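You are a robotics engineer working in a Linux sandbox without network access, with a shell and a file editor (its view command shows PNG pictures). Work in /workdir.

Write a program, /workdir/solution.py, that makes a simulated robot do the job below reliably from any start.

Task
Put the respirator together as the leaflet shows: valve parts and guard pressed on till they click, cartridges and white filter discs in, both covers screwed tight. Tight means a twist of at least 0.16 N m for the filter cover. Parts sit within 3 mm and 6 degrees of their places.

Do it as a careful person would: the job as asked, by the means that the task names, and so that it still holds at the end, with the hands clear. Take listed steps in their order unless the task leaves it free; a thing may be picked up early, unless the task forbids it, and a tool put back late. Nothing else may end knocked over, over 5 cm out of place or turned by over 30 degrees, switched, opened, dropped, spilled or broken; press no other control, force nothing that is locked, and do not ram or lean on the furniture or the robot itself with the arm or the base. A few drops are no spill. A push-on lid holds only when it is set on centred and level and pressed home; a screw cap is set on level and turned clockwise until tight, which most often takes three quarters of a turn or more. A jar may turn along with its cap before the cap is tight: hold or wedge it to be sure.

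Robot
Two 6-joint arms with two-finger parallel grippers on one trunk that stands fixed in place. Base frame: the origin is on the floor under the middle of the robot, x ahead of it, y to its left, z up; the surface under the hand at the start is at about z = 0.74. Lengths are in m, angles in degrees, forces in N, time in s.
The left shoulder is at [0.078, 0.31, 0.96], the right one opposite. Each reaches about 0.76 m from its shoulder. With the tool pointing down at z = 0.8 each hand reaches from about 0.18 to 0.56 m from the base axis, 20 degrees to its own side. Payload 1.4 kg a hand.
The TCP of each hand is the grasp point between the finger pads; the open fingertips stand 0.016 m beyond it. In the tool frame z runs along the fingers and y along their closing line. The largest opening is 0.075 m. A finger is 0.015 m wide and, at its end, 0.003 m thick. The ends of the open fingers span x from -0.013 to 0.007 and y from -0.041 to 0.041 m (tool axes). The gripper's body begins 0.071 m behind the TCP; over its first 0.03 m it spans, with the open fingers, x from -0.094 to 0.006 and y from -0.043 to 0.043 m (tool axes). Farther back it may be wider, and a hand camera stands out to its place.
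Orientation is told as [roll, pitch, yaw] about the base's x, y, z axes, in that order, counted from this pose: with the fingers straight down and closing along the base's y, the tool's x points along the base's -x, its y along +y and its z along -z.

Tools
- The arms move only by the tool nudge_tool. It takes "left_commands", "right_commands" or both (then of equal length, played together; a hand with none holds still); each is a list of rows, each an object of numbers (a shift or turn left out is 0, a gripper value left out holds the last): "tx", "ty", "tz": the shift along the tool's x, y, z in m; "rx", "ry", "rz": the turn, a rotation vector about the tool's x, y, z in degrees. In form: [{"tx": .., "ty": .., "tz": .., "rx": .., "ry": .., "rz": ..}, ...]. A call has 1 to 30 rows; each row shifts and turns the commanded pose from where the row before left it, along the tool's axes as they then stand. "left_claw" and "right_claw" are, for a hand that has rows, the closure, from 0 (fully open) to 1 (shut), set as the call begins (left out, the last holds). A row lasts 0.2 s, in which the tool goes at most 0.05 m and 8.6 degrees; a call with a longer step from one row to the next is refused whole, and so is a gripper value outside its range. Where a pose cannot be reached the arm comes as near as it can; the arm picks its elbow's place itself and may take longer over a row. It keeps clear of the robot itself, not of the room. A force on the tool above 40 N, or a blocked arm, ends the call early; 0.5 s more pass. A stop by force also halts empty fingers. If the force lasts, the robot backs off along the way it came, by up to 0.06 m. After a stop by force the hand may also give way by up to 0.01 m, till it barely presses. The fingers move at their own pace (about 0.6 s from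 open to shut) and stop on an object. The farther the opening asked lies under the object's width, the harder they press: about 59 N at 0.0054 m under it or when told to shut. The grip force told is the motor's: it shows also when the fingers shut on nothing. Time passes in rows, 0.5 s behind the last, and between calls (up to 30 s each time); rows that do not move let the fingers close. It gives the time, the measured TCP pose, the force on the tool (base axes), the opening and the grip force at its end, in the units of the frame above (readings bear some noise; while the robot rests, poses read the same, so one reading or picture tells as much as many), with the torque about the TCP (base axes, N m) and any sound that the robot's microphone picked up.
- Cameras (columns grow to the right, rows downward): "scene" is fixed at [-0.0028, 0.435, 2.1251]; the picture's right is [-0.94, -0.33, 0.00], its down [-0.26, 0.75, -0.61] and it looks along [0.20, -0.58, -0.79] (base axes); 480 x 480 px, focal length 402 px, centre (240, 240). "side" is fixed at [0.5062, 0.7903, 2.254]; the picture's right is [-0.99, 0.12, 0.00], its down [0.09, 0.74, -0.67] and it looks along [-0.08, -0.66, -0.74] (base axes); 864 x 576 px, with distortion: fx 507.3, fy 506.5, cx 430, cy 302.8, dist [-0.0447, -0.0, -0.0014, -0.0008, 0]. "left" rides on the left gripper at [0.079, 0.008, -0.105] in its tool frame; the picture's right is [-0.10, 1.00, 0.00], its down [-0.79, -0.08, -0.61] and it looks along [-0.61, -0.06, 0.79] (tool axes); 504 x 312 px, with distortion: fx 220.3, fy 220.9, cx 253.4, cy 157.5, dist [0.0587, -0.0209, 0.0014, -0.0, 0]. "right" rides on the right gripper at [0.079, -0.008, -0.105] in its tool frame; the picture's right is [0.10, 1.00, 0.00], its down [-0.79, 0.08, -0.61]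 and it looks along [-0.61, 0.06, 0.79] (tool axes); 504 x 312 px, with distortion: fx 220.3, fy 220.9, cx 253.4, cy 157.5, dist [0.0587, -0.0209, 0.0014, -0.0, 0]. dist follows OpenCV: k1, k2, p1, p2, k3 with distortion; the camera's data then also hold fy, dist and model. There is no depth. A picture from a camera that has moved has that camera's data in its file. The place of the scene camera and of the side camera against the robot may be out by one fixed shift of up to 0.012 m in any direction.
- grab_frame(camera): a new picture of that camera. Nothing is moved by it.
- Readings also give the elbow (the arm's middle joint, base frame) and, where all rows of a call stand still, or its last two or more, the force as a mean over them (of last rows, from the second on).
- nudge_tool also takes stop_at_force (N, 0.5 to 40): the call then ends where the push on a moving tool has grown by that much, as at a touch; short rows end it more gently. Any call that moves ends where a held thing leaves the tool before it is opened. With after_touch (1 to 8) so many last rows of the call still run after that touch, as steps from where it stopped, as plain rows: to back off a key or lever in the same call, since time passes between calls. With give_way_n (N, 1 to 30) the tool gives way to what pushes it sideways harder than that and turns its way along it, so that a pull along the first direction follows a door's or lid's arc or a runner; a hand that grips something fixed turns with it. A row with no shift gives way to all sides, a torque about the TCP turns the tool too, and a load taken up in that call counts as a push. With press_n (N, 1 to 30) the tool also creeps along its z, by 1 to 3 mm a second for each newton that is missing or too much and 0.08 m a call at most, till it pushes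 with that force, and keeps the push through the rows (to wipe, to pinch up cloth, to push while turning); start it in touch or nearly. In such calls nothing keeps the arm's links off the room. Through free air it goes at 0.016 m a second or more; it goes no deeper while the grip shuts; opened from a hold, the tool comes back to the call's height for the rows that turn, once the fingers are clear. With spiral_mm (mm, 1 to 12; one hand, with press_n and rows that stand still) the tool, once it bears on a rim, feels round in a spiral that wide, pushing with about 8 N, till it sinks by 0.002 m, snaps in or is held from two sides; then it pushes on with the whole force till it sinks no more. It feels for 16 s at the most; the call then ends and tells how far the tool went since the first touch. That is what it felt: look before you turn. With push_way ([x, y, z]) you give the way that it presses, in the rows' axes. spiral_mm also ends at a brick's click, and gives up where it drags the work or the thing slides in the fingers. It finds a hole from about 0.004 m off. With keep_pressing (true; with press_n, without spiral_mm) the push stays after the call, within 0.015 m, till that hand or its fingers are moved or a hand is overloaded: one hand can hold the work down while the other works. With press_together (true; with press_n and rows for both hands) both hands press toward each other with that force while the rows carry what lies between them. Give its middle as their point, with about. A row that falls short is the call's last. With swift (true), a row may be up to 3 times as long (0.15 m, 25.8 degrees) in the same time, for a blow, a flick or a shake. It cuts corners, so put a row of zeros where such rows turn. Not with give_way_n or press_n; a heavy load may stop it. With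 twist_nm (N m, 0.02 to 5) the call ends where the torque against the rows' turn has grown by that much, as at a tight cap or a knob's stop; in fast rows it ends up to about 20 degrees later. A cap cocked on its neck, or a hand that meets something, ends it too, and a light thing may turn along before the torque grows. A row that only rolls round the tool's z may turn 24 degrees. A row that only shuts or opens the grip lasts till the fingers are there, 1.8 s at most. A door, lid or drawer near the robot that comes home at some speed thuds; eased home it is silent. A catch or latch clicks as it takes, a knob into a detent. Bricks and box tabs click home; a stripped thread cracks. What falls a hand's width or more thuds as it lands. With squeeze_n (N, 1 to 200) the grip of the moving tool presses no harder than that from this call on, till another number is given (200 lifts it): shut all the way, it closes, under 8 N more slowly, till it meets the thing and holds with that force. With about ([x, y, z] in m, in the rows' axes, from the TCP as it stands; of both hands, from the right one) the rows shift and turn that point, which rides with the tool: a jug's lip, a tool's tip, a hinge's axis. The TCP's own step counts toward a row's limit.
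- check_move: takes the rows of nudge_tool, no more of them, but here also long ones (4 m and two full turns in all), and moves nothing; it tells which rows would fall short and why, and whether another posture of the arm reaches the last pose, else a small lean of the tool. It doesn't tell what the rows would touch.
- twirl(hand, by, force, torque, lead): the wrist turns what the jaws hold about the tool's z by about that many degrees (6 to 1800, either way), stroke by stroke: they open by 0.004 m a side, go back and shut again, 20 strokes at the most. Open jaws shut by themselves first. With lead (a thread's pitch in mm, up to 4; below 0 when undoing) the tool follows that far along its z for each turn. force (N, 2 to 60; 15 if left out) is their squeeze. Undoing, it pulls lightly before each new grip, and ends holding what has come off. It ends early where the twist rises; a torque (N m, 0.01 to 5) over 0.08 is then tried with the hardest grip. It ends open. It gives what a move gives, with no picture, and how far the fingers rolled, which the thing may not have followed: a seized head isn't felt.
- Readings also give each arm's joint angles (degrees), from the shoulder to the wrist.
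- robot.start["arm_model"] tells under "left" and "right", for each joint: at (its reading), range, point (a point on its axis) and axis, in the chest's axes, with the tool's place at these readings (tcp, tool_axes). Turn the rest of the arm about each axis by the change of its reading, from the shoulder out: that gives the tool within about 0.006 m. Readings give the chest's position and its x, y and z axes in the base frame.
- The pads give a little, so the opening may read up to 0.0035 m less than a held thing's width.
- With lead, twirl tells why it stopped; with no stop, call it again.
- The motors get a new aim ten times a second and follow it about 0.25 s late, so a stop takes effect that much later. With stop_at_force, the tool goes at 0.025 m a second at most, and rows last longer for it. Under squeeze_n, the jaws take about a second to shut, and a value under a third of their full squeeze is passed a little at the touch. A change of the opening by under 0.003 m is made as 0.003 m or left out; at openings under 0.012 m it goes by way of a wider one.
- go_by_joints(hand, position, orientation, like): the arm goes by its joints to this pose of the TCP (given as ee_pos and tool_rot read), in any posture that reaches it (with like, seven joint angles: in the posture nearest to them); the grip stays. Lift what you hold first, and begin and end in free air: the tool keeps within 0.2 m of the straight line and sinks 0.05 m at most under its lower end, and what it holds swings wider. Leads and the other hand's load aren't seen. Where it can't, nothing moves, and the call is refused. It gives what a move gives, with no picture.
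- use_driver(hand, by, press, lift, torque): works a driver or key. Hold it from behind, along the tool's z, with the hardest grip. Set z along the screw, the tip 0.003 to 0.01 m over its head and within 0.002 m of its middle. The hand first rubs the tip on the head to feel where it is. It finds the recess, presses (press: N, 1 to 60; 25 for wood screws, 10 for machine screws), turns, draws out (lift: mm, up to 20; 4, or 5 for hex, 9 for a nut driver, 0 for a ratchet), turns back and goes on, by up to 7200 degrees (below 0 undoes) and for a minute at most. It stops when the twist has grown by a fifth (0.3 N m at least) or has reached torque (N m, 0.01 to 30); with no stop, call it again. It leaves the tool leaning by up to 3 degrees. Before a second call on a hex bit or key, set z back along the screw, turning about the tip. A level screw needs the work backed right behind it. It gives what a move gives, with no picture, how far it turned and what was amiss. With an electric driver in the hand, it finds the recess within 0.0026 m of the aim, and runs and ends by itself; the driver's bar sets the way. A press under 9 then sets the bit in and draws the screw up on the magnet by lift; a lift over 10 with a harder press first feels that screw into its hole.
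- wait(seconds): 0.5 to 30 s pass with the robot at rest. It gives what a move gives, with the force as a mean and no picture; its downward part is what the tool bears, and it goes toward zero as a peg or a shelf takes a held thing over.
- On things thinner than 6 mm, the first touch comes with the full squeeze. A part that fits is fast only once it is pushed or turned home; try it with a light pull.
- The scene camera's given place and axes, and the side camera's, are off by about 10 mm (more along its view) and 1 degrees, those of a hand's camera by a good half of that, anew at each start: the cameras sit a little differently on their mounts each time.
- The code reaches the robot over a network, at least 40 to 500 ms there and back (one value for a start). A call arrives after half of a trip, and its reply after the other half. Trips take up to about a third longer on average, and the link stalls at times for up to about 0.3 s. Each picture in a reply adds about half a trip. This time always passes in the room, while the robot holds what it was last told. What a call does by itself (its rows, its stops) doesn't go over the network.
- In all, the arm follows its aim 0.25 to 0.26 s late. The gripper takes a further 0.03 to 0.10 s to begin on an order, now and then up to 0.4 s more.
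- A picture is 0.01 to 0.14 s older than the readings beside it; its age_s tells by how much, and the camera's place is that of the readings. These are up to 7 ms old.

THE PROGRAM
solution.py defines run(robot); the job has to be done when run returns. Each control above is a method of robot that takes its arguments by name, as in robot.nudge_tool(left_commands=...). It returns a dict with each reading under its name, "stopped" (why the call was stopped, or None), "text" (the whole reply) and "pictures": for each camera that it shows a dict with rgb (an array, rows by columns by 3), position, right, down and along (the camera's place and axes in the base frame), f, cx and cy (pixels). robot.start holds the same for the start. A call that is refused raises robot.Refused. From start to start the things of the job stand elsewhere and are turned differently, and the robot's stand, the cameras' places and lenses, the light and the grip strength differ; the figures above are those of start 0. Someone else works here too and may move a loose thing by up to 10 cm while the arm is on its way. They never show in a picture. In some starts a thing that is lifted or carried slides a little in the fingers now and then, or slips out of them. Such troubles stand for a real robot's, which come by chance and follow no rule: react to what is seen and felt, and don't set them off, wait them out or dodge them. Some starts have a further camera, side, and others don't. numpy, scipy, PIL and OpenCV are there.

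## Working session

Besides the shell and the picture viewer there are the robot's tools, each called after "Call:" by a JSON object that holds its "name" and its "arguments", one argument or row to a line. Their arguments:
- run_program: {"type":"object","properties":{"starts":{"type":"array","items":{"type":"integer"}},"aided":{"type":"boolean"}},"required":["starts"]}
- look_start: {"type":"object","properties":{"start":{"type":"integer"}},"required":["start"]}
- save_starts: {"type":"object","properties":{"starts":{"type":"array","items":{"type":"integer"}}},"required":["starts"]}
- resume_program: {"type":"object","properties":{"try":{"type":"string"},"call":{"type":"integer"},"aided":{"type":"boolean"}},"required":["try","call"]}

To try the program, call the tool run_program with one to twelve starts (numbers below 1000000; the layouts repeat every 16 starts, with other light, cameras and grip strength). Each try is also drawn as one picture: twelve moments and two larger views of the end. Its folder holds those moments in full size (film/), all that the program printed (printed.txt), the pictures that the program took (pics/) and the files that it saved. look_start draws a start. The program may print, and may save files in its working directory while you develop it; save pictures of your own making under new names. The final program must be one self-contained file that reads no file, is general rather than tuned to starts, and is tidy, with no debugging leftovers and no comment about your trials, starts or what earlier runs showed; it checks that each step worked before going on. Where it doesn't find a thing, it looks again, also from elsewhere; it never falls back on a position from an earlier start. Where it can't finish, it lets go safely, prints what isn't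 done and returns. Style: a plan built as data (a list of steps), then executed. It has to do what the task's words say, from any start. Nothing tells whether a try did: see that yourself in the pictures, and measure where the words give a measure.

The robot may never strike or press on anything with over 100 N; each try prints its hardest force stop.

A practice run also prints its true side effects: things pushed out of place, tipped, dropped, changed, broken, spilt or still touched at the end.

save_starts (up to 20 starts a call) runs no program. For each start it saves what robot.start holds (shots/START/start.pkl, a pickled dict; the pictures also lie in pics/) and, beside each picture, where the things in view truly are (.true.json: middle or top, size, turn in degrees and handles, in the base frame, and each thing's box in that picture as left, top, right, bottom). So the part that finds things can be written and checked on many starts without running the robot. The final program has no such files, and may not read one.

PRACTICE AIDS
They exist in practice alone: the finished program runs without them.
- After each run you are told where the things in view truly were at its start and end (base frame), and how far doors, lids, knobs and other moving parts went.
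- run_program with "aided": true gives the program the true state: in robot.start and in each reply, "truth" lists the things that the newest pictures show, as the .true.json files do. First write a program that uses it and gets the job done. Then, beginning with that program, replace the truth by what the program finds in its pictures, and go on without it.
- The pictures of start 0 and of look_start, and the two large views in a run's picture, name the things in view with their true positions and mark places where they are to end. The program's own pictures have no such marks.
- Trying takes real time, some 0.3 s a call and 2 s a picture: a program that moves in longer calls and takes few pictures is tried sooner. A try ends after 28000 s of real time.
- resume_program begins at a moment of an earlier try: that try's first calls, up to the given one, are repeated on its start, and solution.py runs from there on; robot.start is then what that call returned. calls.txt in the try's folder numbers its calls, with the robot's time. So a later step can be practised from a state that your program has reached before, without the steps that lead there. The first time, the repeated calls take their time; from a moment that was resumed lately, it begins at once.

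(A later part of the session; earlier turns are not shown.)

```bash
cd /workdir && cat src/d_sight.py src/e_find.py
```

```text
# ---------------------------------------------------------------- measuring in pictures

def sample(image, pixels, how=cv2.INTER_LINEAR):
    return cv2.remap(image, pixels.astype(np.float32), None, how, borderMode=cv2.BORDER_REPLICATE)


class View:
    """One picture of a hand camera."""

    def __init__(self, tool, picture, tools):
        self.tool, self.camera, self.belief = tool, tool.camera, tool.belief
        self.rgb = picture["rgb"].astype(np.float32)
        self.size = np.array(self.rgb.shape[1::-1])
        self.focal = np.array([picture["f"], picture.get("fy", picture["f"])])
        self.centre = np.array([picture["cx"], picture["cy"]]) - 0.5
        self.dist = np.array(picture.get("dist", np.zeros(5)), float)
        self.tools, self.q = tools, tool.q
        self.blind = np.zeros(self.rgb.shape[:2], np.uint8)
        self.found = {}     # for each thing, which points of its outline were found

    @property
    def eye(self):
        """Where the camera was, by what is known of the arm now."""
        return forward(self.tool.hand, self.q + self.tool.error[:6])[0] @ self.camera.local

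    def project(self, points):
        """Pixels of points given in the camera's frame."""
        x, y = np.moveaxis(points[..., :2] / np.maximum(points[..., 2:], 0.004), -1, 0)
        k1, k2, p1, p2, k3 = self.dist
        r = np.minimum(x * x + y * y, 2.2)
        scale = 1 + r * (k1 + r * (k2 + r * k3)) + np.clip(2 * (p1 * y + p2 * x), -0.02, 0.02)
        return np.stack([x * scale + p2 * r, y * scale + p1 * r], -1) * self.focal + self.centre

    def rays(self, pixels):
        """Directions in the camera's frame."""
        rays = np.c_[(pixels - self.centre) / self.focal, np.ones(len(pixels))]
        for _ in range(4):
            rays[:, :2] += (pixels - self.project(rays)) / self.focal
        return rays

    def flow(self, pose, points):
        """Pixels of a thing's points, and how they move with a step of its pose in the camera's frame."""
        pixels = self.project(pose(points))
        moves = [self.project(pose.nudged(step * 1e-5)(points)) - pixels for step in np.eye(6)]
        return pixels, np.stack(moves, -1) * 1e5

    def mask_hands(self):
        """Blinds the picture where a hand, the other arm or the robot's body is in the way."""
        self.blind[:] = 0
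        to_camera, clouds = self.camera.pose.inv(), [BODY_DECK]
        for tool in self.tools:
            lumps = hand_hulls(tool.hand, tool.opening)
            if tool is self.tool:
                lumps = map(tool.pose, lumps[:4] + [box((-94, -62, -130), (7, 62, -60))])
            else:
                joints = forward(tool.hand, tool.q + tool.error[:6])[2]
                cube = box((-35,) * 3, (35,) * 3)
                lumps = [*map(tool.pose, lumps + [box((-10, -30, -150), (100, 30, -85))]),
                         *(np.vstack([joints[i] + cube, joints[j] + cube]) for i, j in ((1, 2), (2, 3), (3, 5)))]
            clouds += [filled(lump, 6) for lump in lumps]
        for points in map(to_camera, clouds):
            points = points[points[:, 2] > 0.008]
            if len(points) > 2:
                cv2.fillConvexPoly(self.blind, cv2.convexHull(self.project(points).round().astype(np.int32)), 1)
        self.blind[[0, -1]] = self.blind[:, [0, -1]] = 1
        self.blind = cv2.dilate(self.blind, np.ones((7, 7), np.uint8))

    def open_at(self, pixels):
        return sample(self.blind, pixels.reshape(len(pixels), -1, 2), cv2.INTER_NEAREST).reshape(pixels.shape[:-1]) == 0

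    def cast(self, rays, own=None, own_pose=None):
        """For rays in the camera's frame: how far they go, what stuff they meet and whether it is the own part's."""
        far, stuff, mine = np.full(len(rays), np.inf), np.full(len(rays), ELSE), np.zeros(len(rays), bool)
        units = rays / np.linalg.norm(rays, axis=1, keepdims=True)
        to_camera = self.camera.pose.inv()
        for part in self.belief.parts:
            riding = part.firm and part.parent is own
            pose = own_pose if part is own else own_pose @ part.local if riding else to_camera @ part.pose
            middle = pose(UP * HEIGHT[part.kind] / 2)
            near = np.flatnonzero(middle @ middle - (units @ middle) ** 2 < RADIUS[part.kind] ** 2 * 1.2
                                  + HEIGHT[part.kind] ** 2 / 4)
            unsquash = np.linalg.inv(part.squash)
            for lathe in SHAPES[part.kind] if len(near) else ():
                t, met = lathe.hit(pose.inv().t @ unsquash, rays[near] @ pose.R @ unsquash)
                first = t < far[near]
                far[near[first]], stuff[near[first]], mine[near[first]] = t[first], met[first], part is own or riding
        return far, stuff, mine

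    def normals(self, pose, points, tangents):
        along = self.project(pose(points + 1e-5 * tangents)) - self.project(pose(points))
        return along[:, ::-1] * [1, -1] / np.maximum(np.linalg.norm(along, axis=1, keepdims=True), 1e-12)

    def outline(self, part, pose):
        """The borders of a part that should show at this pose in the camera's frame: their points,
        their normals in the picture, pointing away from the telling stuff, and that stuff."""
        spacing = 3 * max(pose.t[2], 0.08) / self.focal[0]
        points, tangents = [], []
        for piece in [part] + [each for each in self.belief.parts if each.firm and each.parent is part]:
            local = Pose() if piece is part else piece.local
            for lathe in SHAPES[piece.kind]:
                places, ways = lathe.outline(np.linalg.solve(piece.squash, (pose @ local).inv().t), spacing)
                points.append(local(places @ piece.squash))
                tangents.append(ways @ piece.squash @ local.R.T)
        points, tangents = np.vstack(points), np.vstack(tangents)
        pixels, normals = self.project(pose(points)), self.normals(pose, points, tangents)
        inside = (pose(points)[:, 2] > 0.02) & (np.abs(pixels - self.centre) < self.size / 2 + 20).all(1)
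        points, pixels, normals = points[inside], pixels[inside], normals[inside]
        if not len(points):
            return points, normals, np.zeros(0, int)
        rays = np.vstack([pose(points), self.rays(pixels - 0.3 * normals), self.rays(pixels + 0.3 * normals)])
        far, stuff, mine = (each.reshape(3, -1) for each in self.cast(rays, part, pose))
        behind = stuff[1] < stuff[2]
        shown = (far[0] > 0.992) & (stuff[1] != stuff[2]) & (mine[1] | mine[2])
        return points[shown], np.where(behind[:, None], normals, -normals)[shown], stuff[1:].min(0)[shown]

    def snap(self, pose, spread, points, normals, stuffs):
        """The step, among those that the spread allows, which lays an outline best onto the picture."""
        some = slice(None, None, 1 + len(points) // 90)
        points, normals, stuffs = points[some], normals[some], stuffs[some]
        pixels, flow = self.flow(pose, points)
        root = np.linalg.cholesky(spread + 1e-12 * np.eye(6))
        _, sizes, modes = np.linalg.svd((flow @ root).reshape(-1, 6) / np.sqrt(len(points)), full_matrices=False)
        steps, sizes = root @ modes[:4].T / sizes[:4], sizes[:4]
        best, reach = np.zeros(4), np.minimum(3.5 * sizes, 45)
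        while reach.max() > 1.6:
            pitch = 1.0
            while np.prod(2 * (reach // pitch) + 1) > 2500:
                pitch *= 1.2
            grid = np.meshgrid(*[np.arange(-(r // pitch), r // pitch + 1) * pitch for r in reach])
            tries = best + np.stack(grid, -1).reshape(-1, 4)
            places = pixels + np.einsum("nij,hj->hni", flow @ steps, tries)
            soft = cv2.GaussianBlur(self.rgb, (0, 0), 0.6 * pitch)
            aside = normals * max(1.2, 0.8 * pitch)
            fall = ((sample(soft, places - aside) - sample(soft, places + aside)) * CONTRAST[stuffs]).sum(-1)
            score = (np.tanh(fall / 20) * self.open_at(places)).mean(1) - 0.004 * ((tries / sizes) ** 2).sum(1)
            best, reach = tries[score.argmax()], np.minimum(reach, 1.5 * pitch)
        return steps @ best

    def borders(self, pixels, normals, stuffs, reach):
        """How far along each normal the nearest fitting border lies, and how strong it is."""
        offsets = np.arange(-reach - 1.5, reach + 1.6, 0.25)
        places = pixels[:, None] + offsets[:, None] * normals[:, None]
        profile = (sample(self.rgb, places, cv2.INTER_CUBIC) * CONTRAST[stuffs][:, None]).sum(-1)
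        fall = -4 * gaussian_filter1d(profile, 2.5, axis=1, order=1, mode="nearest")[:, 5:-5]
        before, at, after = fall[:, :-2], fall[:, 1:-1], fall[:, 2:]
        offsets = offsets[6:-6]
        score = np.where((at > before) & (at >= after), at, 0) * np.exp(-0.5 * (offsets / reach) ** 2)
        pick = np.arange(len(score)), score.argmax(1)
        bend = np.minimum(before[pick] - 2 * at[pick] + after[pick], -1e-6)
        found = offsets[pick[1]] + np.clip(0.125 * (before[pick] - after[pick]) / bend, -0.2, 0.2)
        return found, np.where(score[pick] > 2, at[pick], 0)

    def fit(self, thing, outline, sigmas=None, least=None, count=0):
        """Lays an outline onto the picture and tells the filter if enough of it is found: the more,
        the less sure its place was. Returns whether it was, or None where too little of it is in sight.
        With sigmas, it is sought only that far from its place; least and count are the share and the
        number of its points that must be found."""
        prior = thing.against(self.camera)[0]
        if sigmas is None:
            spread = thing.spread(self.camera)
        else:
            root = turned(self.camera.pose.R.T, np.diag(sigmas))
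            spread = root @ root.T
        points, normals, stuffs = outline(prior)
        if len(points) < 10 or self.open_at(self.project(prior(points))).sum() < 10:
            return None
        flow = self.flow(prior, points)[1].reshape(-1, 6)
        unsure = np.sqrt(np.mean(np.sum(flow @ spread * flow, 1)))
        least = least or np.interp(unsure, [1.5, 5], [0.5, 0.6] if len(points) > 150 else [0.55, 0.72])
        step = self.snap(prior, spread, points, normals, stuffs)
        points, normals, stuffs = outline(prior.nudged(step))
        if len(points) < 10:
            return None
        certainty = np.linalg.inv(spread + 1e-12 * np.eye(6))
        for reach in (3, 2.5, 1.75, 1.5):
            pose = prior.nudged(step)
            pixels, flow = self.flow(pose, points)
            offsets, strength = self.borders(pixels, normals, stuffs, reach)
            shown = self.open_at(pixels)
            # Besides the pose, each stuff may look a little too wide, and the whole a little shifted.
            slack = np.c_[(stuffs[:, None] == np.unique(stuffs)) * BLOOM[stuffs, None], normals * 0.2]
            rows = np.c_[np.einsum("ni,nij->nj", normals, flow), slack]
            weights = shown * np.clip(strength / 12, 0, 1) ** 2 / 0.45 ** 2 / (1 + (offsets / (0.35 * reach)) ** 2)
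            A, b = rows.T * weights @ rows, rows.T * weights @ offsets
            through = A[:6, 6:] @ np.linalg.inv(A[6:, 6:] + np.eye(slack.shape[1]))
            A, b = A[:6, :6] - through @ A[6:, :6], b[:6] - through @ b[6:]
            step = step + np.linalg.solve(A + certainty, b - certainty @ step)
        if shown.sum() < max(10, 0.25 * len(shown)):
            return None
        found = self.found[thing] = ((strength > 2.5) & (np.abs(offsets) < 1.1))[shown]
        if step @ certainty @ step > 45 or found.mean() < least or found.sum() < count:
            return False
        sizes, ways = np.linalg.eigh(A)
        sizes = np.sqrt(np.maximum(sizes, 1e-3))
        self.belief.observe(thing, self.camera, pose, (ways * sizes).T, ways.T @ b / sizes)
        return True

    def measure(self, part, *demands, **more):
        return self.fit(part, lambda pose: self.outline(part, pose), *demands, **more)

    def far_edge(self, plane, dark):
        """Where a white disc round the origin of a plane shows its far edge, with the light falling to this share
        beyond it: the directions of those points, their distances in mm, and the direction of sight."""
        sight = np.arctan2(*-plane.inv().t[1::-1])
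        angles, radii = sight + np.arange(-80, 81, 2) * DEG, np.arange(21, 35, 0.1)
        ways = np.c_[np.cos(angles), np.sin(angles), 0 * angles]
        pixels = self.project(plane(ways[:, None] * radii[:, None] * MM))
        colours = gaussian_filter1d(sample(self.rgb, pixels, cv2.INTER_CUBIC), 3, axis=1)
        each, edge = np.arange(len(ways)), np.gradient(colours.min(2), axis=1)[:, 14:-16].argmin(1) + 14
        red, green, blue = colours[each, edge - 13].T
        beyond = colours[each[:, None], edge[:, None] + np.arange(16), 2].min(1)
        good = self.open_at(pixels).all(1) & (red > 0.8 * green) & (beyond < dark * blue)
        return ways[good, :2], radii[edge[good]], np.array([np.cos(sight), np.sin(sight)])

    def measure_fingers(self):
        """The empty, open fingers tell how the camera sits on its hand."""
        tool = self.tool
        stations = np.r_[np.linspace(0.05, 0.95, 14), 1.2, 1.5, 1.8, 2.5, np.linspace(3.08, 3.9, 8), np.linspace(4.1, 4.9, 12)]
        points, tangents = [], []
        for which, edges in enumerate(FINGER_EDGES):
            corners = finger_points(tool.hand, which, tool.opening, edges)
            along = np.diff(corners, axis=0)[stations.astype(int)]
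            points.append(corners[stations.astype(int)] + along * (stations % 1)[:, None])
            tangents.append(along * (1 - 2 * which) * SIDE[tool.hand])
        points, tangents = np.vstack(points), np.vstack(tangents)
        black = np.full(len(points), list(STUFFS).index("k"))
        self.blind[:] = 0
        self.fit(tool, lambda pose: (points, self.normals(pose, points, tangents), black))
        self.mask_hands()

# ---------------------------------------------------------------- finding things in pictures

CELL = 2 * MM
GRID_X, GRID_Y = 0.1 + np.arange(350) * CELL, -0.6 + np.arange(600) * CELL
GRID = np.dstack(np.meshgrid(GRID_X, GRID_Y, indexing="ij"))
COMPASS = np.c_[np.cos(np.arange(16) * np.pi / 8), np.sin(np.arange(16) * np.pi / 8)]
# How a round thing stands out: the mix of log red, green and blue that is higher on it and by how much,
# the radii that show this colour, a radius just outside, and the heights of its top and its foot (mm).
LOOKS = {"blue": ((-0.3, -0.7, 1), 0.4, (0, 10), 20, 3, 0),
         "orange": ((1, -1, 0), 0.25, (0, 8), 18, 3, 0),
         "cover": ((-1, 1, 0), 0.5, (29,), 40, 32, 0),
         "white": ((0, 0, 1), 0.3, (0, 12, 23), 34, 3, -3),
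         "seat": ((0, 0, 1), 0.2, (3, 13), 20, 14, 0),
         "guard": ((-0.3, -0.4, -0.3), 0.4, (0, 16), 25, 33, 0),
         "cup": ((-1, 0, 0), 0.5, (14, 26), 37, 0, -34),
         "port": ((-1, 0, 0), 0.4, (6, 13), 24, 0, -20)}


def moved(image, offset):
    """A map whose cells hold what lies at this offset from them."""
    shift = np.float32([[1, 0, -offset[1] / CELL], [0, 1, -offset[0] / CELL]])
    return cv2.warpAffine(image, shift, image.shape[::-1], flags=cv2.INTER_NEAREST, borderValue=np.nan)


class Overhead:
    """A view laid flat, to search it for things that stand upright."""

    def __init__(self, view):
        self.view, self.eye = view, view.eye
        self.logs = np.log(view.rgb + 10)

    def flat(self, image, z, zoom=1):
        """The image on the plane at height z; not a number where it does not show that."""
        points = self.eye.inv()(np.insert(GRID[2::5, 2::5], 2, z, axis=2))
        pixels = cv2.resize(self.view.project(points).astype(np.float32), None, fx=5 * zoom, fy=5 * zoom)
        depth = cv2.resize(points[..., 2].astype(np.float32), None, fx=5 * zoom, fy=5 * zoom)
        hidden = (sample(self.view.blind, pixels, cv2.INTER_NEAREST) > 0) | (depth < 0.05) | (depth > 0.5)
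        return np.where(hidden, np.float32("nan"), sample(image, pixels))

    def rings(self, z):
        """How much the picture looks like circles within circles round each cell."""
        grey = self.flat(self.logs.mean(2), z, 2)
        slope = cv2.Sobel(grey, -1, 0, 1) + 1j * cv2.Sobel(grey, -1, 1, 0)
        with np.errstate(invalid="ignore"):
            grain = np.nan_to_num(slope ** 2 / (np.abs(slope) ** 2 + 0.15 ** 2))
        offsets = np.arange(-13, 14)[:, None] + 1j * np.arange(-13, 14)
        kernel = (np.abs(np.abs(offsets) - 7.5) < 5) * np.exp(2j * np.angle(offsets))
        return sum(cv2.filter2D(cv2.resize(part(grain), None, fx=0.5, fy=0.5, interpolation=cv2.INTER_AREA), -1, part(kernel))
                   for part in (np.real, np.imag)) / np.abs(kernel).sum()

    def facing(self, way):
        """For each cell, the cosine between a compass direction and the way to the camera."""
        toward = self.eye.t[:2] - GRID
        return toward @ way / np.maximum(np.linalg.norm(toward, axis=2), MM)

    def band(self, z):
        """How much of a cartridge's brown band shows on the near side of each cell."""
        top, wall, floor = (self.flat(self.logs @ np.float32([1, -1, 0]), z + up * MM) for up in (26, 13, 0))
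        total, count = 0, 0
        for way in COMPASS:
            rise = moved(wall, way * 29 * MM) - np.maximum(moved(top, way * 18 * MM), moved(floor, way * 38 * MM))
            near = (self.facing(way) > 0.45) & np.isfinite(rise)
            total, count = total + np.where(near, np.clip(rise / 0.1, 0, 1), 0), count + near
        return cv2.GaussianBlur(total / np.maximum(count, 5), (0, 0), 1)

    def likeness(self, kind, z):
        """For each cell, from 0 to about 1: how much it looks as if such a thing stood there with its foot at z."""
        if kind == "cartridge":
            return np.maximum(self.rings(z + HEIGHT[kind]) / 0.6, self.band(z))
        mix, step, inner, outer, top, foot = LOOKS[kind]
        colour = self.logs @ np.float32(mix)
        upper, lower = self.flat(colour, z + top * MM), self.flat(colour, z + foot * MM)
        total, count = 0, 0
        for way in COMPASS * MM:
            inside = np.min([moved(upper, way * radius) for radius in inner], 0)
            rise = inside - np.where(self.facing(way) > 0, moved(lower, way * outer), moved(upper, way * outer))
            total, count = total + np.nan_to_num(np.clip(rise / step, 0, 1)), count + np.isfinite(rise)
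        return cv2.GaussianBlur(total / np.maximum(count, 14), (0, 0), 1)

    def places(self, kind):
        """The likeliest poses of a loose part."""
        z = BOARD_Z + (0.005 if kind == "white" else -0.001)
        score = self.likeness(kind, z)
        peaks = (score >= 0.72) & (score == cv2.dilate(score, np.ones((21, 21))))
        return [Pose([*place, z]) for place in GRID[peaks][np.argsort(-score[peaks])[:4]]]

    def facepiece_places(self, tops):
        """The likeliest pose of the facepiece, given for each site what shows there and at what height."""
        maps = {top: self.likeness(top[0], BOARD_Z + top[1]) for top in set(tops.values())}
        best, places = 0.6, []
        for yaw in np.arange(0, 360, 5) * DEG:
            turn = rot(UP * yaw)
            scores = np.nan_to_num([moved(maps[top], turn @ SITES[site]) for site, top in tops.items()])
            score = (scores.sum(0) + scores.min(0)) / 4
            if score.max() > best:
                best, places = score.max(), [Pose([*GRID.reshape(-1, 2)[score.argmax()], BOARD_Z], turn)]
        return places


def find_furniture(views):
    """From the survey's views: the board's pose, and a height map of all that stays in its place."""
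    stack = np.array([[each.flat(each.logs[..., colour].copy(), BOARD_Z) for colour in range(3)]
                      for each in map(Overhead, views)])
    red, green, blue = np.ma.median(np.ma.masked_invalid(stack), axis=0).filled(0)
    wood, best = np.clip(red - blue, *np.percentile((red - blue)[red > 0], [25, 85])), -np.inf
    offsets = np.dstack(np.meshgrid(np.arange(-125, 126), np.arange(-195, 196), indexing="ij")) * CELL
    for yaw in np.arange(-12, 12.1, 0.5) * DEG:
        turn = rot(UP * yaw)
        beyond = (np.abs(offsets @ turn[:2, :2]) - BOARD_HALF).max(2)
        kernel = np.float32(np.where(beyond < 0, 1 + 3 * (beyond > -0.02), -4 * (beyond < 0.02)))
        score = cv2.filter2D(wood - np.median(wood), -1, kernel, borderType=cv2.BORDER_CONSTANT)
        if score.max() > best:
            best, board = score.max(), Pose([*GRID.reshape(-1, 2)[score.argmax()], BOARD_Z], turn)

    local = (GRID - board.t[:2]) @ board.R[:2, :2]
    on_board = (np.abs(local) < BOARD_HALF).all(2)
    heights = np.where(on_board, BOARD_Z, TABLE_Z)
    for place, radius in BOARD_STANDS:
        heights[np.linalg.norm(local - place, axis=2) < radius] = STAND_Z
    heights[GRID_X < BODY_FRONT] = BODY_TOP

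    behind = (local[..., 0] > BOARD_HALF[0] + 0.004) & (np.abs(local[..., 1]) < 0.35)
    paper = cv2.morphologyEx(np.uint8(behind & (blue > np.median(green[on_board]) - 0.08)), cv2.MORPH_OPEN, np.ones((5, 25)))
    x, y = local[(paper > 0) if paper.sum() > 1500 else behind].T
    foot = np.percentile(x, 0.5)
    ends = np.percentile(y[x < foot + 0.03], [0, 100]) + [-0.01, 0.01]
    slope = np.clip((local[..., 0] - foot) / np.tan(LEAFLET_LEAN), 0, 0.27)
    leaflet = TABLE_Z + slope * (local[..., 1] > ends[0]) * (local[..., 1] < ends[1])
    return board, np.float32(np.maximum(heights, leaflet))
```

```bash
cd /workdir && cat src/f_move.py src/g_scene.py
```

```text
# ---------------------------------------------------------------- moving

ROW_KEYS = ("tx", "ty", "tz", "rx", "ry", "rz")
JOINT_LAG = np.array([0.28, 0.85, 0.4, 0.38, 0.38, 0.33]) * DEG   # how far a joint trails its command
JOINT_SAG = np.array([0, 0.14, 0.08, 0.04, 0, 0]) * DEG
JOINT_STIFFNESS = np.array([80, 80, 80, 10, 10, 10.0])   # N m a radian
SHOULDER, WRIST = [1], [3, 4]                            # the joints that stick the least
FULL_OPENING = 0.075
HOVER_Z = 0.91


class Trouble(Exception):
    """A step did not work out."""


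def row(start, move):
    return dict(zip(ROW_KEYS, np.r_[move[:3] @ start.R, move[3:] @ start.R / DEG].tolist()))


class Arm:
    """Drives one arm. Poses given to it are true ones; 'command' is in terms of the readings."""

    def __init__(self, scene, hand):
        self.scene, self.hand = scene, hand
        self.command, self.command_known = read_pose(scene.reply, hand), False
        self.tool = Tool(scene.belief, hand, inverse(hand, self.command)[0])
        self.pivot = (arm_base(hand) + JOINT_POINTS[0])[:2]
        self.bias = np.zeros(6)         # what the last small turns of the joints fell short by
        self.held = None
        self.release = FULL_OPENING     # the opening that frees what it works on

    def reading(self, name):
        return self.scene.reply[f"{self.hand}_{name}"]

    def bearing(self, point):
        x, y = point[:2] - self.pivot
        return np.arctan2(y, x)

    def distance(self, points):
        return np.linalg.norm(points[..., :2] - self.pivot, axis=-1)

    def slack(self, pose):
        """By how many degrees a pose is within reach."""
        q, stretch = self.tool.joints_for(pose)
        return min((q - JOINT_LOW).min() / DEG, (JOINT_HIGH - q).min() / DEG, stretch / MM - 3)

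    def raised(self, pose, z=HOVER_Z):
        """A pose at no less than this height, leaning outward as much as it must to be in reach."""
        tries = [Pose([*pose.t[:2], max(pose.t[2], z)], rot(rot(UP * self.bearing(pose.t)) @ [0, -lean, 0]) @ pose.R)
                 for lean in np.arange(0, 25, 2) * DEG]
        return next((each for each in tries if self.slack(each) > 1.5), max(tries, key=self.slack))

    def over(self, pose, point, place):
        """The pose with a point of the hand at this place, from which shoulder and wrist alone lead to the given one."""
        q = inverse(self.hand, pose)[0]
        for _ in range(3):
            now, jacobian, _ = forward(self.hand, q)
            levers = carried(jacobian, now.R @ point)[:3, SHOULDER + WRIST]
            q[SHOULDER + WRIST] += np.linalg.solve(levers, place - now(point))
        return self.raised(forward(self.hand, q)[0], 0)

    def clears_body(self, *poses):
        """Whether the robot's own check lets the hand go down through these poses, with the other arm out of the way."""
        self.scene.park(self.scene.arms[OTHER[self.hand]])
        path = [forward(self.hand, self.tool.joints_for(pose)[0])[0] for pose in (self.raised(poses[-1]), *poses)]
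        rows = [row(start, start.step_to(goal)) for start, goal in zip([self.command] + path, path)]
        return "no clear posture" not in self.scene.robot.check_move(**{self.hand + "_commands": rows})["text"]

    def send(self, commands=(), still=4, opening=None, pace=1.0, may_stop=False, **options):
        """Runs the command through these poses and lets the arm swing out; returns why the robot stopped,
        if it did and may."""
        rows = []
        for goal in commands:
            move = self.command.step_to(goal)
            count = int(np.ceil(max(norm(move[:3]) / 0.04 / pace, norm(move[3:]) / (7.5 * DEG) / pace, 1)))
            for _ in range(count):
                rows.append(row(self.command, move / count))
                self.command = self.command.nudged(move / count)
        rows += [{}] * still
        if opening is not None:
            options[self.hand + "_claw"] = float(np.clip(1 - opening / FULL_OPENING, 0, 1))
        self.bias = np.zeros(6)
        for first in range(0, len(rows), 30):
            self.scene.call("nudge_tool", **{self.hand + "_commands": rows[first:first + 30]}, **options)
            why = self.halted(may_stop)
            if why:
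                return why
        return None

    def send_exactly(self, command, may_stop=False):
        """Gives a command near the last one to the joints themselves; rows leave it some millimetres open."""
        turn = Rotation.from_matrix(command.R @ POINTING_DOWN).as_euler("xyz", degrees=True)
        like = np.insert(inverse(self.hand, command)[0] / DEG, 2, 0)
        try:
            self.scene.call("go_by_joints", hand=self.hand, position=command.t.tolist(), orientation=turn.tolist(),
                            like=like.tolist())
        except self.scene.robot.Refused:
            return self.send([command], may_stop=may_stop)
        self.command, self.command_known = command, True
        return self.halted(may_stop)

    def halted(self, may_stop):
        """Why the last move ended early, if it did."""
        reply = self.scene.reply
        why = reply["stopped"] or next((key for key in reply if "out of reach" in key), None)
        if why:
            for arm in self.scene.arms.values() if reply["stopped"] else [self]:
                arm.command, arm.command_known = read_pose(reply, arm.hand), "now the measured one" in why
            if not may_stop:
                raise Trouble(f"the {self.hand} arm stopped: {why}")
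        return why

    def aim(self, q, before):
        """The command under which the joints, coming from 'before', come to rest at q."""
        lag = JOINT_LAG * np.sign(q - before) * np.interp(np.abs(q - before) / DEG, [0.05, 0.06, 0.45], [0, 0.6, 1])
        return forward(self.hand, np.clip(q + lag - JOINT_SAG + self.bias, JOINT_LOW, JOINT_HIGH))[0]

    def line(self, pose, **options):
        """Straight to a pose."""
        if self.slack(pose) < -1:
            raise Trouble(f"the {self.hand} arm does not reach")
        return self.send([self.aim(self.tool.joints_for(pose)[0], self.tool.q)], **options)

    def rise(self, z=HOVER_Z, pace=0.6):
        """Straight up; in free air the robot's command is then set anew if it is in doubt."""
        now = self.tool.pose
        if now.t[2] < z - 0.012:
            steps = [self.raised(now, height) for height in (min(now.t[2] + 0.03, z), z)]
            self.send([self.aim(self.tool.joints_for(pose)[0], self.tool.q) for pose in steps], pace=pace)
        lag = inverse(self.hand, self.command)[0] - self.tool.q
        if not self.command_known or np.abs(lag[[0, 4, 5]]).max() > 1.5 * DEG:
            self.relax()

    def travel(self, pose, z=HOVER_Z, **options):
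        """Up to a safe height and over to above a pose, with all joints starting and stopping gently."""
        self.rise(z)
        start, goal = self.tool.q, self.tool.joints_for(self.raised(pose, z))[0]
        if np.abs(goal - start).max() > 2 * DEG or options:
            shares = np.sin(np.linspace(0, np.pi / 2, int(np.abs(goal - start).max() / (4.5 * DEG)) + 4)[1:-1]) ** 2
            path = [forward(self.hand, start + (goal - start) * share)[0] for share in shares]
            self.send(path + [self.aim(goal, start)], **options)

    def miss(self, pose, point):
        """By how much a point of the hand is off the place that it has at the given pose."""
        return pose(point) - self.tool.pose(point)

    def levers(self, point):
        """How a point of the hand moves with each joint."""
        now, jacobian, _ = forward(self.hand, self.tool.q)
        return carried(jacobian, now.R @ point)[:3]

    def turns_to(self, pose, point, joints, axes=np.eye(3)):
        """The turns of these joints that bring a point of the hand to its place at the pose, along these axes."""
        turns = np.zeros(6)
        turns[joints] = np.linalg.pinv(axes @ self.levers(point)[:, joints]) @ axes @ self.miss(pose, point)
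        return turns

    def turn_joints(self, turns, point):
        """Turns joints by small angles, a few millimetres of the hand's way at a time."""
        start = self.tool.q
        goals = np.linspace(start, start + turns, int(norm(self.levers(point) @ turns) / (6 * MM)) + 2)[1:]
        for goal in goals:
            self.send_exactly(self.aim(goal, start))
        self.bias = np.clip(self.bias + 0.3 * (goals[-1] - self.tool.q), -JOINT_LAG, JOINT_LAG)

    def trim(self, pose, point, within=0.5 * MM, over=1.2 * MM, tries=8):
        """Brings a point of the hand to its place at the pose, over a short way and with little force;
        it may stay 'over' too high and 2 mm too low."""
        for _ in range(tries):
            miss = self.miss(pose, point)
            if not -over < miss[2] < 2 * MM:
                self.turn_joints(self.turns_to(pose, point, SHOULDER + WRIST), point)
            elif norm(miss[:2]) > within:
                self.turn_joints(self.turns_to(pose, point, WRIST, np.eye(3)[:2]), point)
        return self.miss(pose, point)

    def line_up(self, pose, point, within=0.4 * MM, axes=None):
        """Turns the wrist until the shoulder alone would swing a point of the hand to its place at the pose,
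        or until it is there along these axes. Tells whether it was so from the first."""
        for count in range(6):
            turns = self.turns_to(pose, point, SHOULDER + WRIST) if axes is None else self.turns_to(pose, point, WRIST, axes)
            turns[SHOULDER] = 0
            if norm(self.levers(point) @ turns) < within:
                break
            self.turn_joints(turns, point)
        return count == 0

    def sink(self, pose, point):
        """Swings a point of the hand down to its height at the pose. The shoulder moves in jerks, so it moves alone."""
        for _ in range(3):
            if self.miss(pose, point)[2] < -MM:
                self.turn_joints(self.turns_to(pose, point, SHOULDER, UP[None]), point)

    def pushing(self, q, point, force):
        """The command under which the arm, held up at q, pushes with this force at a point of the hand."""
        now, jacobian, _ = forward(self.hand, q + self.tool.error[:6])
        torques = force @ carried(jacobian, now.R @ point)[:3]
        return forward(self.hand, np.clip(q - JOINT_SAG + torques / JOINT_STIFFNESS, JOINT_LOW, JOINT_HIGH))[0]

    def relax(self):
        """Stops pushing."""
        self.bias = np.zeros(6)
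        self.send_exactly(self.aim(self.tool.q, self.tool.q), may_stop=True)

# ---------------------------------------------------------------- keeping track of the scene

INVENTORY = ("facepiece", "cover", "cover", "cartridge", "cartridge", "white", "white",
             "blue", "blue", "orange", "guard", "seat")
# Places to look from: x, y toward the hand's own side, z, heading toward that side and lean in degrees.
LOOKOUTS = ((0.24, 0.30, 0.94, 0, 0), (0.24, 0.10, 0.95, 0, 0), (0.36, 0.05, 0.95, -15, 6),
            (0.46, 0.10, 0.94, -10, 20), (0.50, 0.32, 0.93, 0, 20), (0.37, 0.31, 0.94, 12, 8),
            (0.33, 0.45, 0.95, 12, 4))
PARK = (0.24, 0.42, 0.98, 0, 0)


def lookout(hand, x, y, z, heading, lean):
    return Pose([x, y * SIDE[hand], z], tool_axes(heading * DEG * SIDE[hand], lean * DEG))


def cells(points):
    """The map cells under these points."""
    i, j = np.rint((points[..., :2] - GRID[0, 0]) / CELL).astype(int).T
    return np.clip(i, 0, len(GRID_X) - 1), np.clip(j, 0, len(GRID_Y) - 1)


class Scene:
    """The robot with its two arms, and what it knows of the things before it."""

    def __init__(self, robot):
        self.robot, self.reply = robot, robot.start
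        self.clicks = self.pops = 0     # how often a push fit was heard to go home, and to come undone
        self.belief = Belief()
        self.arms = {hand: Arm(self, hand) for hand in HANDS}
        self.parts = [Part(self.belief, kind) for kind in INVENTORY]
        self.face = self.parts[0]
        self.board = self.ground = self.view = self.face_stood = None
        self.hints = []     # kinds of parts, with places where something like them has shown
        self.checked = -1   # how many covers were tight when the white discs were last found centred

    def call(self, name, **arguments):
        self.reply = getattr(self.robot, name)(**arguments)
        heard = str(self.reply.get("heard"))
        self.clicks, self.pops = self.clicks + ("snap" in heard or "click" in heard), self.pops + ("pop" in heard)
        for hand, arm in self.arms.items():
            arm.tool.moved_to(inverse(hand, read_pose(self.reply, hand))[0])
            arm.tool.opening = arm.reading("gripper_width")
        return self.reply

    @property
    def covers(self):
        """The covers that are on the facepiece."""
        return [part for part in self.parts if part.kind == "cover" and part.site]

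    def loose(self, kind):
        """The parts of a kind that have been found, and are not fitted."""
        return [part for part in self.belief.parts if part.kind == kind and not part.site]

    def fitted(self, site):
        """The parts at a site, from the lowest up."""
        return sorted((part for part in self.parts if part.site == site), key=lambda part: part.local.t[2] + HEIGHT[part.kind])

    def look(self, arm, search=False):
        """Takes a picture and measures the parts in it; with search, it also seeks those that are missing.
        Tells for each part whether it showed, or None if it was out of sight."""
        self.call("wait", seconds=0.5)
        picture = self.robot.grab_frame(camera=arm.hand)["pictures"][arm.hand]
        view = self.view = View(arm.tool, picture, [each.tool for each in self.arms.values()])
        view.mask_hands()
        if search and not arm.held and arm.tool.opening > 0.025:
            view.measure_fingers()
        from_above = view.eye.t[2] > BOARD_Z + HEIGHT["facepiece"] + 0.01
        parts = [part for part in (self.belief.parts if from_above else self.covers) if not part.firm]
        shown = dict.fromkeys(self.parts) | self.match(view, sorted(parts, key=lambda part: part.site is None))
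        if [shown[cover] for cover in self.covers] == [True, True]:
            shown[self.face] = True
        for part in self.belief.parts:
            if shown[part]:
                part.seen, part.missed = part.seen + 1, 0
            elif shown[part] is False:
                part.missed += 1
        if search:
            self.search(view, shown)
        return shown

    def match(self, view, parts):
        """Measures these parts in a view. While the camera's place among them is in doubt, a false first match
        would spoil the rest: then each is tried as the first, and the outcome in which most show is kept."""
        before, outcomes = self.belief.snapshot(), []
        in_doubt = len(parts) > 1 and min(np.trace(part.spread(view.camera)[:3, :3]) for part in parts) > (8 * MM) ** 2
        for first in range(len(parts) if in_doubt else 1):
            self.belief.restore(before)
            shown = {}
            for part in (parts[first:] + parts[:first]) * 2:
                shown[part] = shown.get(part) or view.measure(part)
                if first and not shown[parts[first]]:
                    break
            else:
                lead = list(shown.values()).count(True) - list(shown.values()).count(False)
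                if not in_doubt or False not in shown.values() or lead > 2:
                    return shown
                outcomes.append((lead, shown, self.belief.snapshot()))
        lead, shown, after = max(outcomes, key=lambda outcome: outcome[0])
        self.belief.restore(after if lead > 0 else before)
        return shown if lead > 0 else {part: seen and None for part, seen in shown.items()}

    def search(self, view, shown):
        overhead = Overhead(view)
        for kind in dict.fromkeys(INVENTORY):
            wanted = [part for part in self.parts if part.kind == kind and part.parent is None
                      and not shown[part] and (part.missed or part.seen < 2)]
            if not wanted or kind == "guard" and (self.face.missed or not self.face.seen):
                continue    # the facepiece's port looks like the guard
            if kind == "facepiece":
                places = overhead.facepiece_places(self.tops())
            else:
                places = overhead.places(kind) + [pose for part in wanted for pose in self.perches(part)]
            for pose in places:
                part = min(wanted, key=lambda part: norm(part.pose.t - pose.t) if part.seen else 0.15, default=None)
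                if part and self.try_at(view, part, pose, shown):
                    shown[part] = True
                    wanted.remove(part)
                elif part and np.mean(view.found.get(part, 0)) > 0.55:
                    self.hints.append((kind, pose.t))
            for part in wanted:
                if part.missed > min(part.seen, 2):
                    part.seen = 0

    def perches(self, part):
        """Where a part that was lost over the facepiece may lie on it."""
        z = (HANDLING[part.kind].entry + HANDLING[part.kind].seated) / 2 * MM
        places = [self.face.pose(SITES[site] + UP * z) for site in SITES
                  if all(each.kind != part.kind for each in self.fitted(site))]
        return [Pose(place) for place in places
                if self.board and part.pose.t[2] > place[2] - 0.02 and norm((place - part.pose.t)[:2]) < 0.045]

    def tops(self):
        """What shows at each site of the facepiece, and at what height."""
        tops = {"port": ("port", PORT_AT[2] * MM)} | dict.fromkeys(CUPS, ("cup", CUP_AT[0][2] * MM))
        for site in SITES:
            for part in self.fitted(site):
                if part.kind != "blue":
                    tops[site] = (part.kind, part.local.t[2])
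        return tops

    def crowded(self, part, shown):
        """Whether another part stands where this one is thought to be."""
        for other in self.belief.parts:
            if other is not part and other.parent is None and not other.missed and not part.perched:
                room = 0.75 * (RADIUS[part.kind] + RADIUS[other.kind])
                if other.kind == part.kind and not shown[other]:
                    room += 0.04
                if norm((other.pose.t - part.pose.t)[:2]) < room:
                    return True
        return False

    def try_at(self, view, part, pose, shown):
        """Takes it that the part stands about at this pose if the picture bears that out."""
        before = self.belief.snapshot()
        part.seen, part.missed = 1, 0
        if part is self.face:
            part.restart(pose, doubt((40, 40, 0.4), (0.3, 0.3, 15)))
            found = (all(view.measure(cover, doubt(4, 2), 0.7) for cover in self.covers)
                     and view.measure(part, doubt(4, (2, 2, 4)), 0.55 if self.covers else 0.7))
        else:
            top, found = Pose(UP * HEIGHT[part.kind]), False
            view.found.pop(part, None)
            for tilt in [(0, 0), *(10 * DEG * COMPASS[::2])]:
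                part.restart(pose @ top @ Pose(R=rot([*tilt, 0])) @ top.inv(), doubt((40, 40, 5), (9, 9, 20)))
                found = (not self.crowded(part, shown) and view.measure(part, doubt(4, (8, 8, 20)), 0.84)
                         and not self.crowded(part, shown))
                if found or not any(tilt) and not 0.4 < np.mean(view.found.get(part, 0)) < 0.84:
                    break
        if not found:
            self.belief.restore(before)
        return found

    def level(self, part, z, surely=True):
        """Takes in that a part stands upright at this height; unless surely, only if the pictures agree."""
        upright = Pose([*part.pose.t[:2], z], turn_onto(part.pose.R[:, 2], UP) @ part.pose.R)
        rows = np.diag(1 / doubt(0.6, 0.4))[2:5]
        miss, spread = rows @ upright.step_to(part.pose), rows @ part.spread() @ rows.T
        if surely or (np.trace(spread) > 3 and miss @ np.linalg.solve(spread + 25 * np.eye(3), miss) < 12):
            self.belief.observe(part, None, upright, rows)

    def settle(self):
        """Parts that lie wholly on the board or the table are level with it."""
        for part in self.belief.parts:
            under = self.ground[np.linalg.norm(GRID - part.pose.t[:2], axis=2) < RADIUS[part.kind] + 0.006]
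            if part.parent is None and len(under) and np.ptp(under) < MM:
                self.level(part, under[0], surely=False)

    def park(self, arm):
        arm.travel(lookout(arm.hand, *PARK))

    def vantage(self, place, turn):
        """The arm nearest to a place, and a pose from which it has a good view of it."""
        arm = min(self.arms.values(), key=lambda arm: arm.distance(place))
        heading = arm.bearing(place)
        x, y = arm.pivot + min(arm.distance(place) - 0.03, 0.46) * np.array([np.cos(heading), np.sin(heading)])
        return arm, arm.raised(Pose([max(x, 0.24), y, 0.93], tool_axes(heading - SIDE[arm.hand] * turn, 0)))

    def viewpoints(self, wanted):
        """Arms and poses to look from for the parts that are still wanted(): first over the places where they
        were seen last or where something like them has shown, then from the nearest lookouts."""
        visited = []
        for x_off, y_off, z_off in ((0, 0, 0), (0.03, 0.07, -0.02), (-0.02, -0.05, -0.02)):
            spots = [(arm, lookout(hand, *spot).shifted([x_off, y_off * SIDE[hand], z_off]))
                     for hand, arm in self.arms.items() for spot in LOOKOUTS]
            while spots:
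                places = [part.pose.t for part in wanted() if part.pose.t.any()] if self.board else []
                hints = [place for kind, place in self.hints if self.board and kind in (part.kind for part in wanted())]
                leads = [(sum(norm(place - each) < 0.04 for each in visited), place) for place in places + hints[::-1]]
                visits, place = min(leads, key=lambda lead: lead[0], default=(2, None))
                if visits < 2 and len(visited) < 12:
                    visited.append(place)
                    yield self.vantage(place, visits * 40 * DEG)
                else:
                    spots.sort(key=lambda spot: min((norm(spot[1].t + [0.08, 0, 0] - each) for each in places), default=0))
                    yield spots.pop(0)

    def survey(self, parts, least=0):
        """Looks from one place after another, at least so many times, until these parts are well known."""
        def wanted():
            return [part for part in parts if part.seen < 2 or part.missed]

        views, viewpoints = [], self.viewpoints(wanted)
        while len(views) < least or wanted():
            arm, pose = next(viewpoints, (None, None))
            if not arm:
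                break
            self.park(self.arms[OTHER[arm.hand]])
            arm.travel(pose, opening=None if arm.held else FULL_OPENING * (pose.t[0] < 0.3))
            self.look(arm, search=True)
            views.append(self.view)
        lost = [NAMES[part.kind] for part in parts if not part.seen]
        if lost:
            raise Trouble("cannot find the " + " or the ".join(lost))
        if self.board:
            self.hints = []
        return views

    def terrain(self, without=()):
        """A height map of all that lies about."""
        heights = self.ground.copy()
        for part in self.belief.parts:
            if part not in without and part.parent not in without:
                near = np.linalg.norm(GRID - part.middle[:2], axis=2) < RADIUS[part.kind] + 0.01
                eye = part.pose.t + 20 * UP
                rays = np.insert(GRID[near] - eye[:2], 2, -20, axis=1)
                for lathe in SHAPES[part.kind]:
                    far = lathe.hit(part.pose.inv()(eye), rays @ part.pose.R)[0]
                    heights[near] = np.maximum(heights[near], eye[2] - 20 * far)
        for rim in self.face.pose(np.array(CUP_AT) * MM) if self.face not in without else ():
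            out = np.linalg.norm(GRID - rim[:2], axis=2) / MM
            hollow = any(norm((part.pose.t - rim)[:2]) < 25 * MM for part in without)
            cup = (out < 31.5 + hollow) & (out > 30 if hollow else True)
            heights[cup] = np.maximum(heights[cup], rim[2])
        return heights
```

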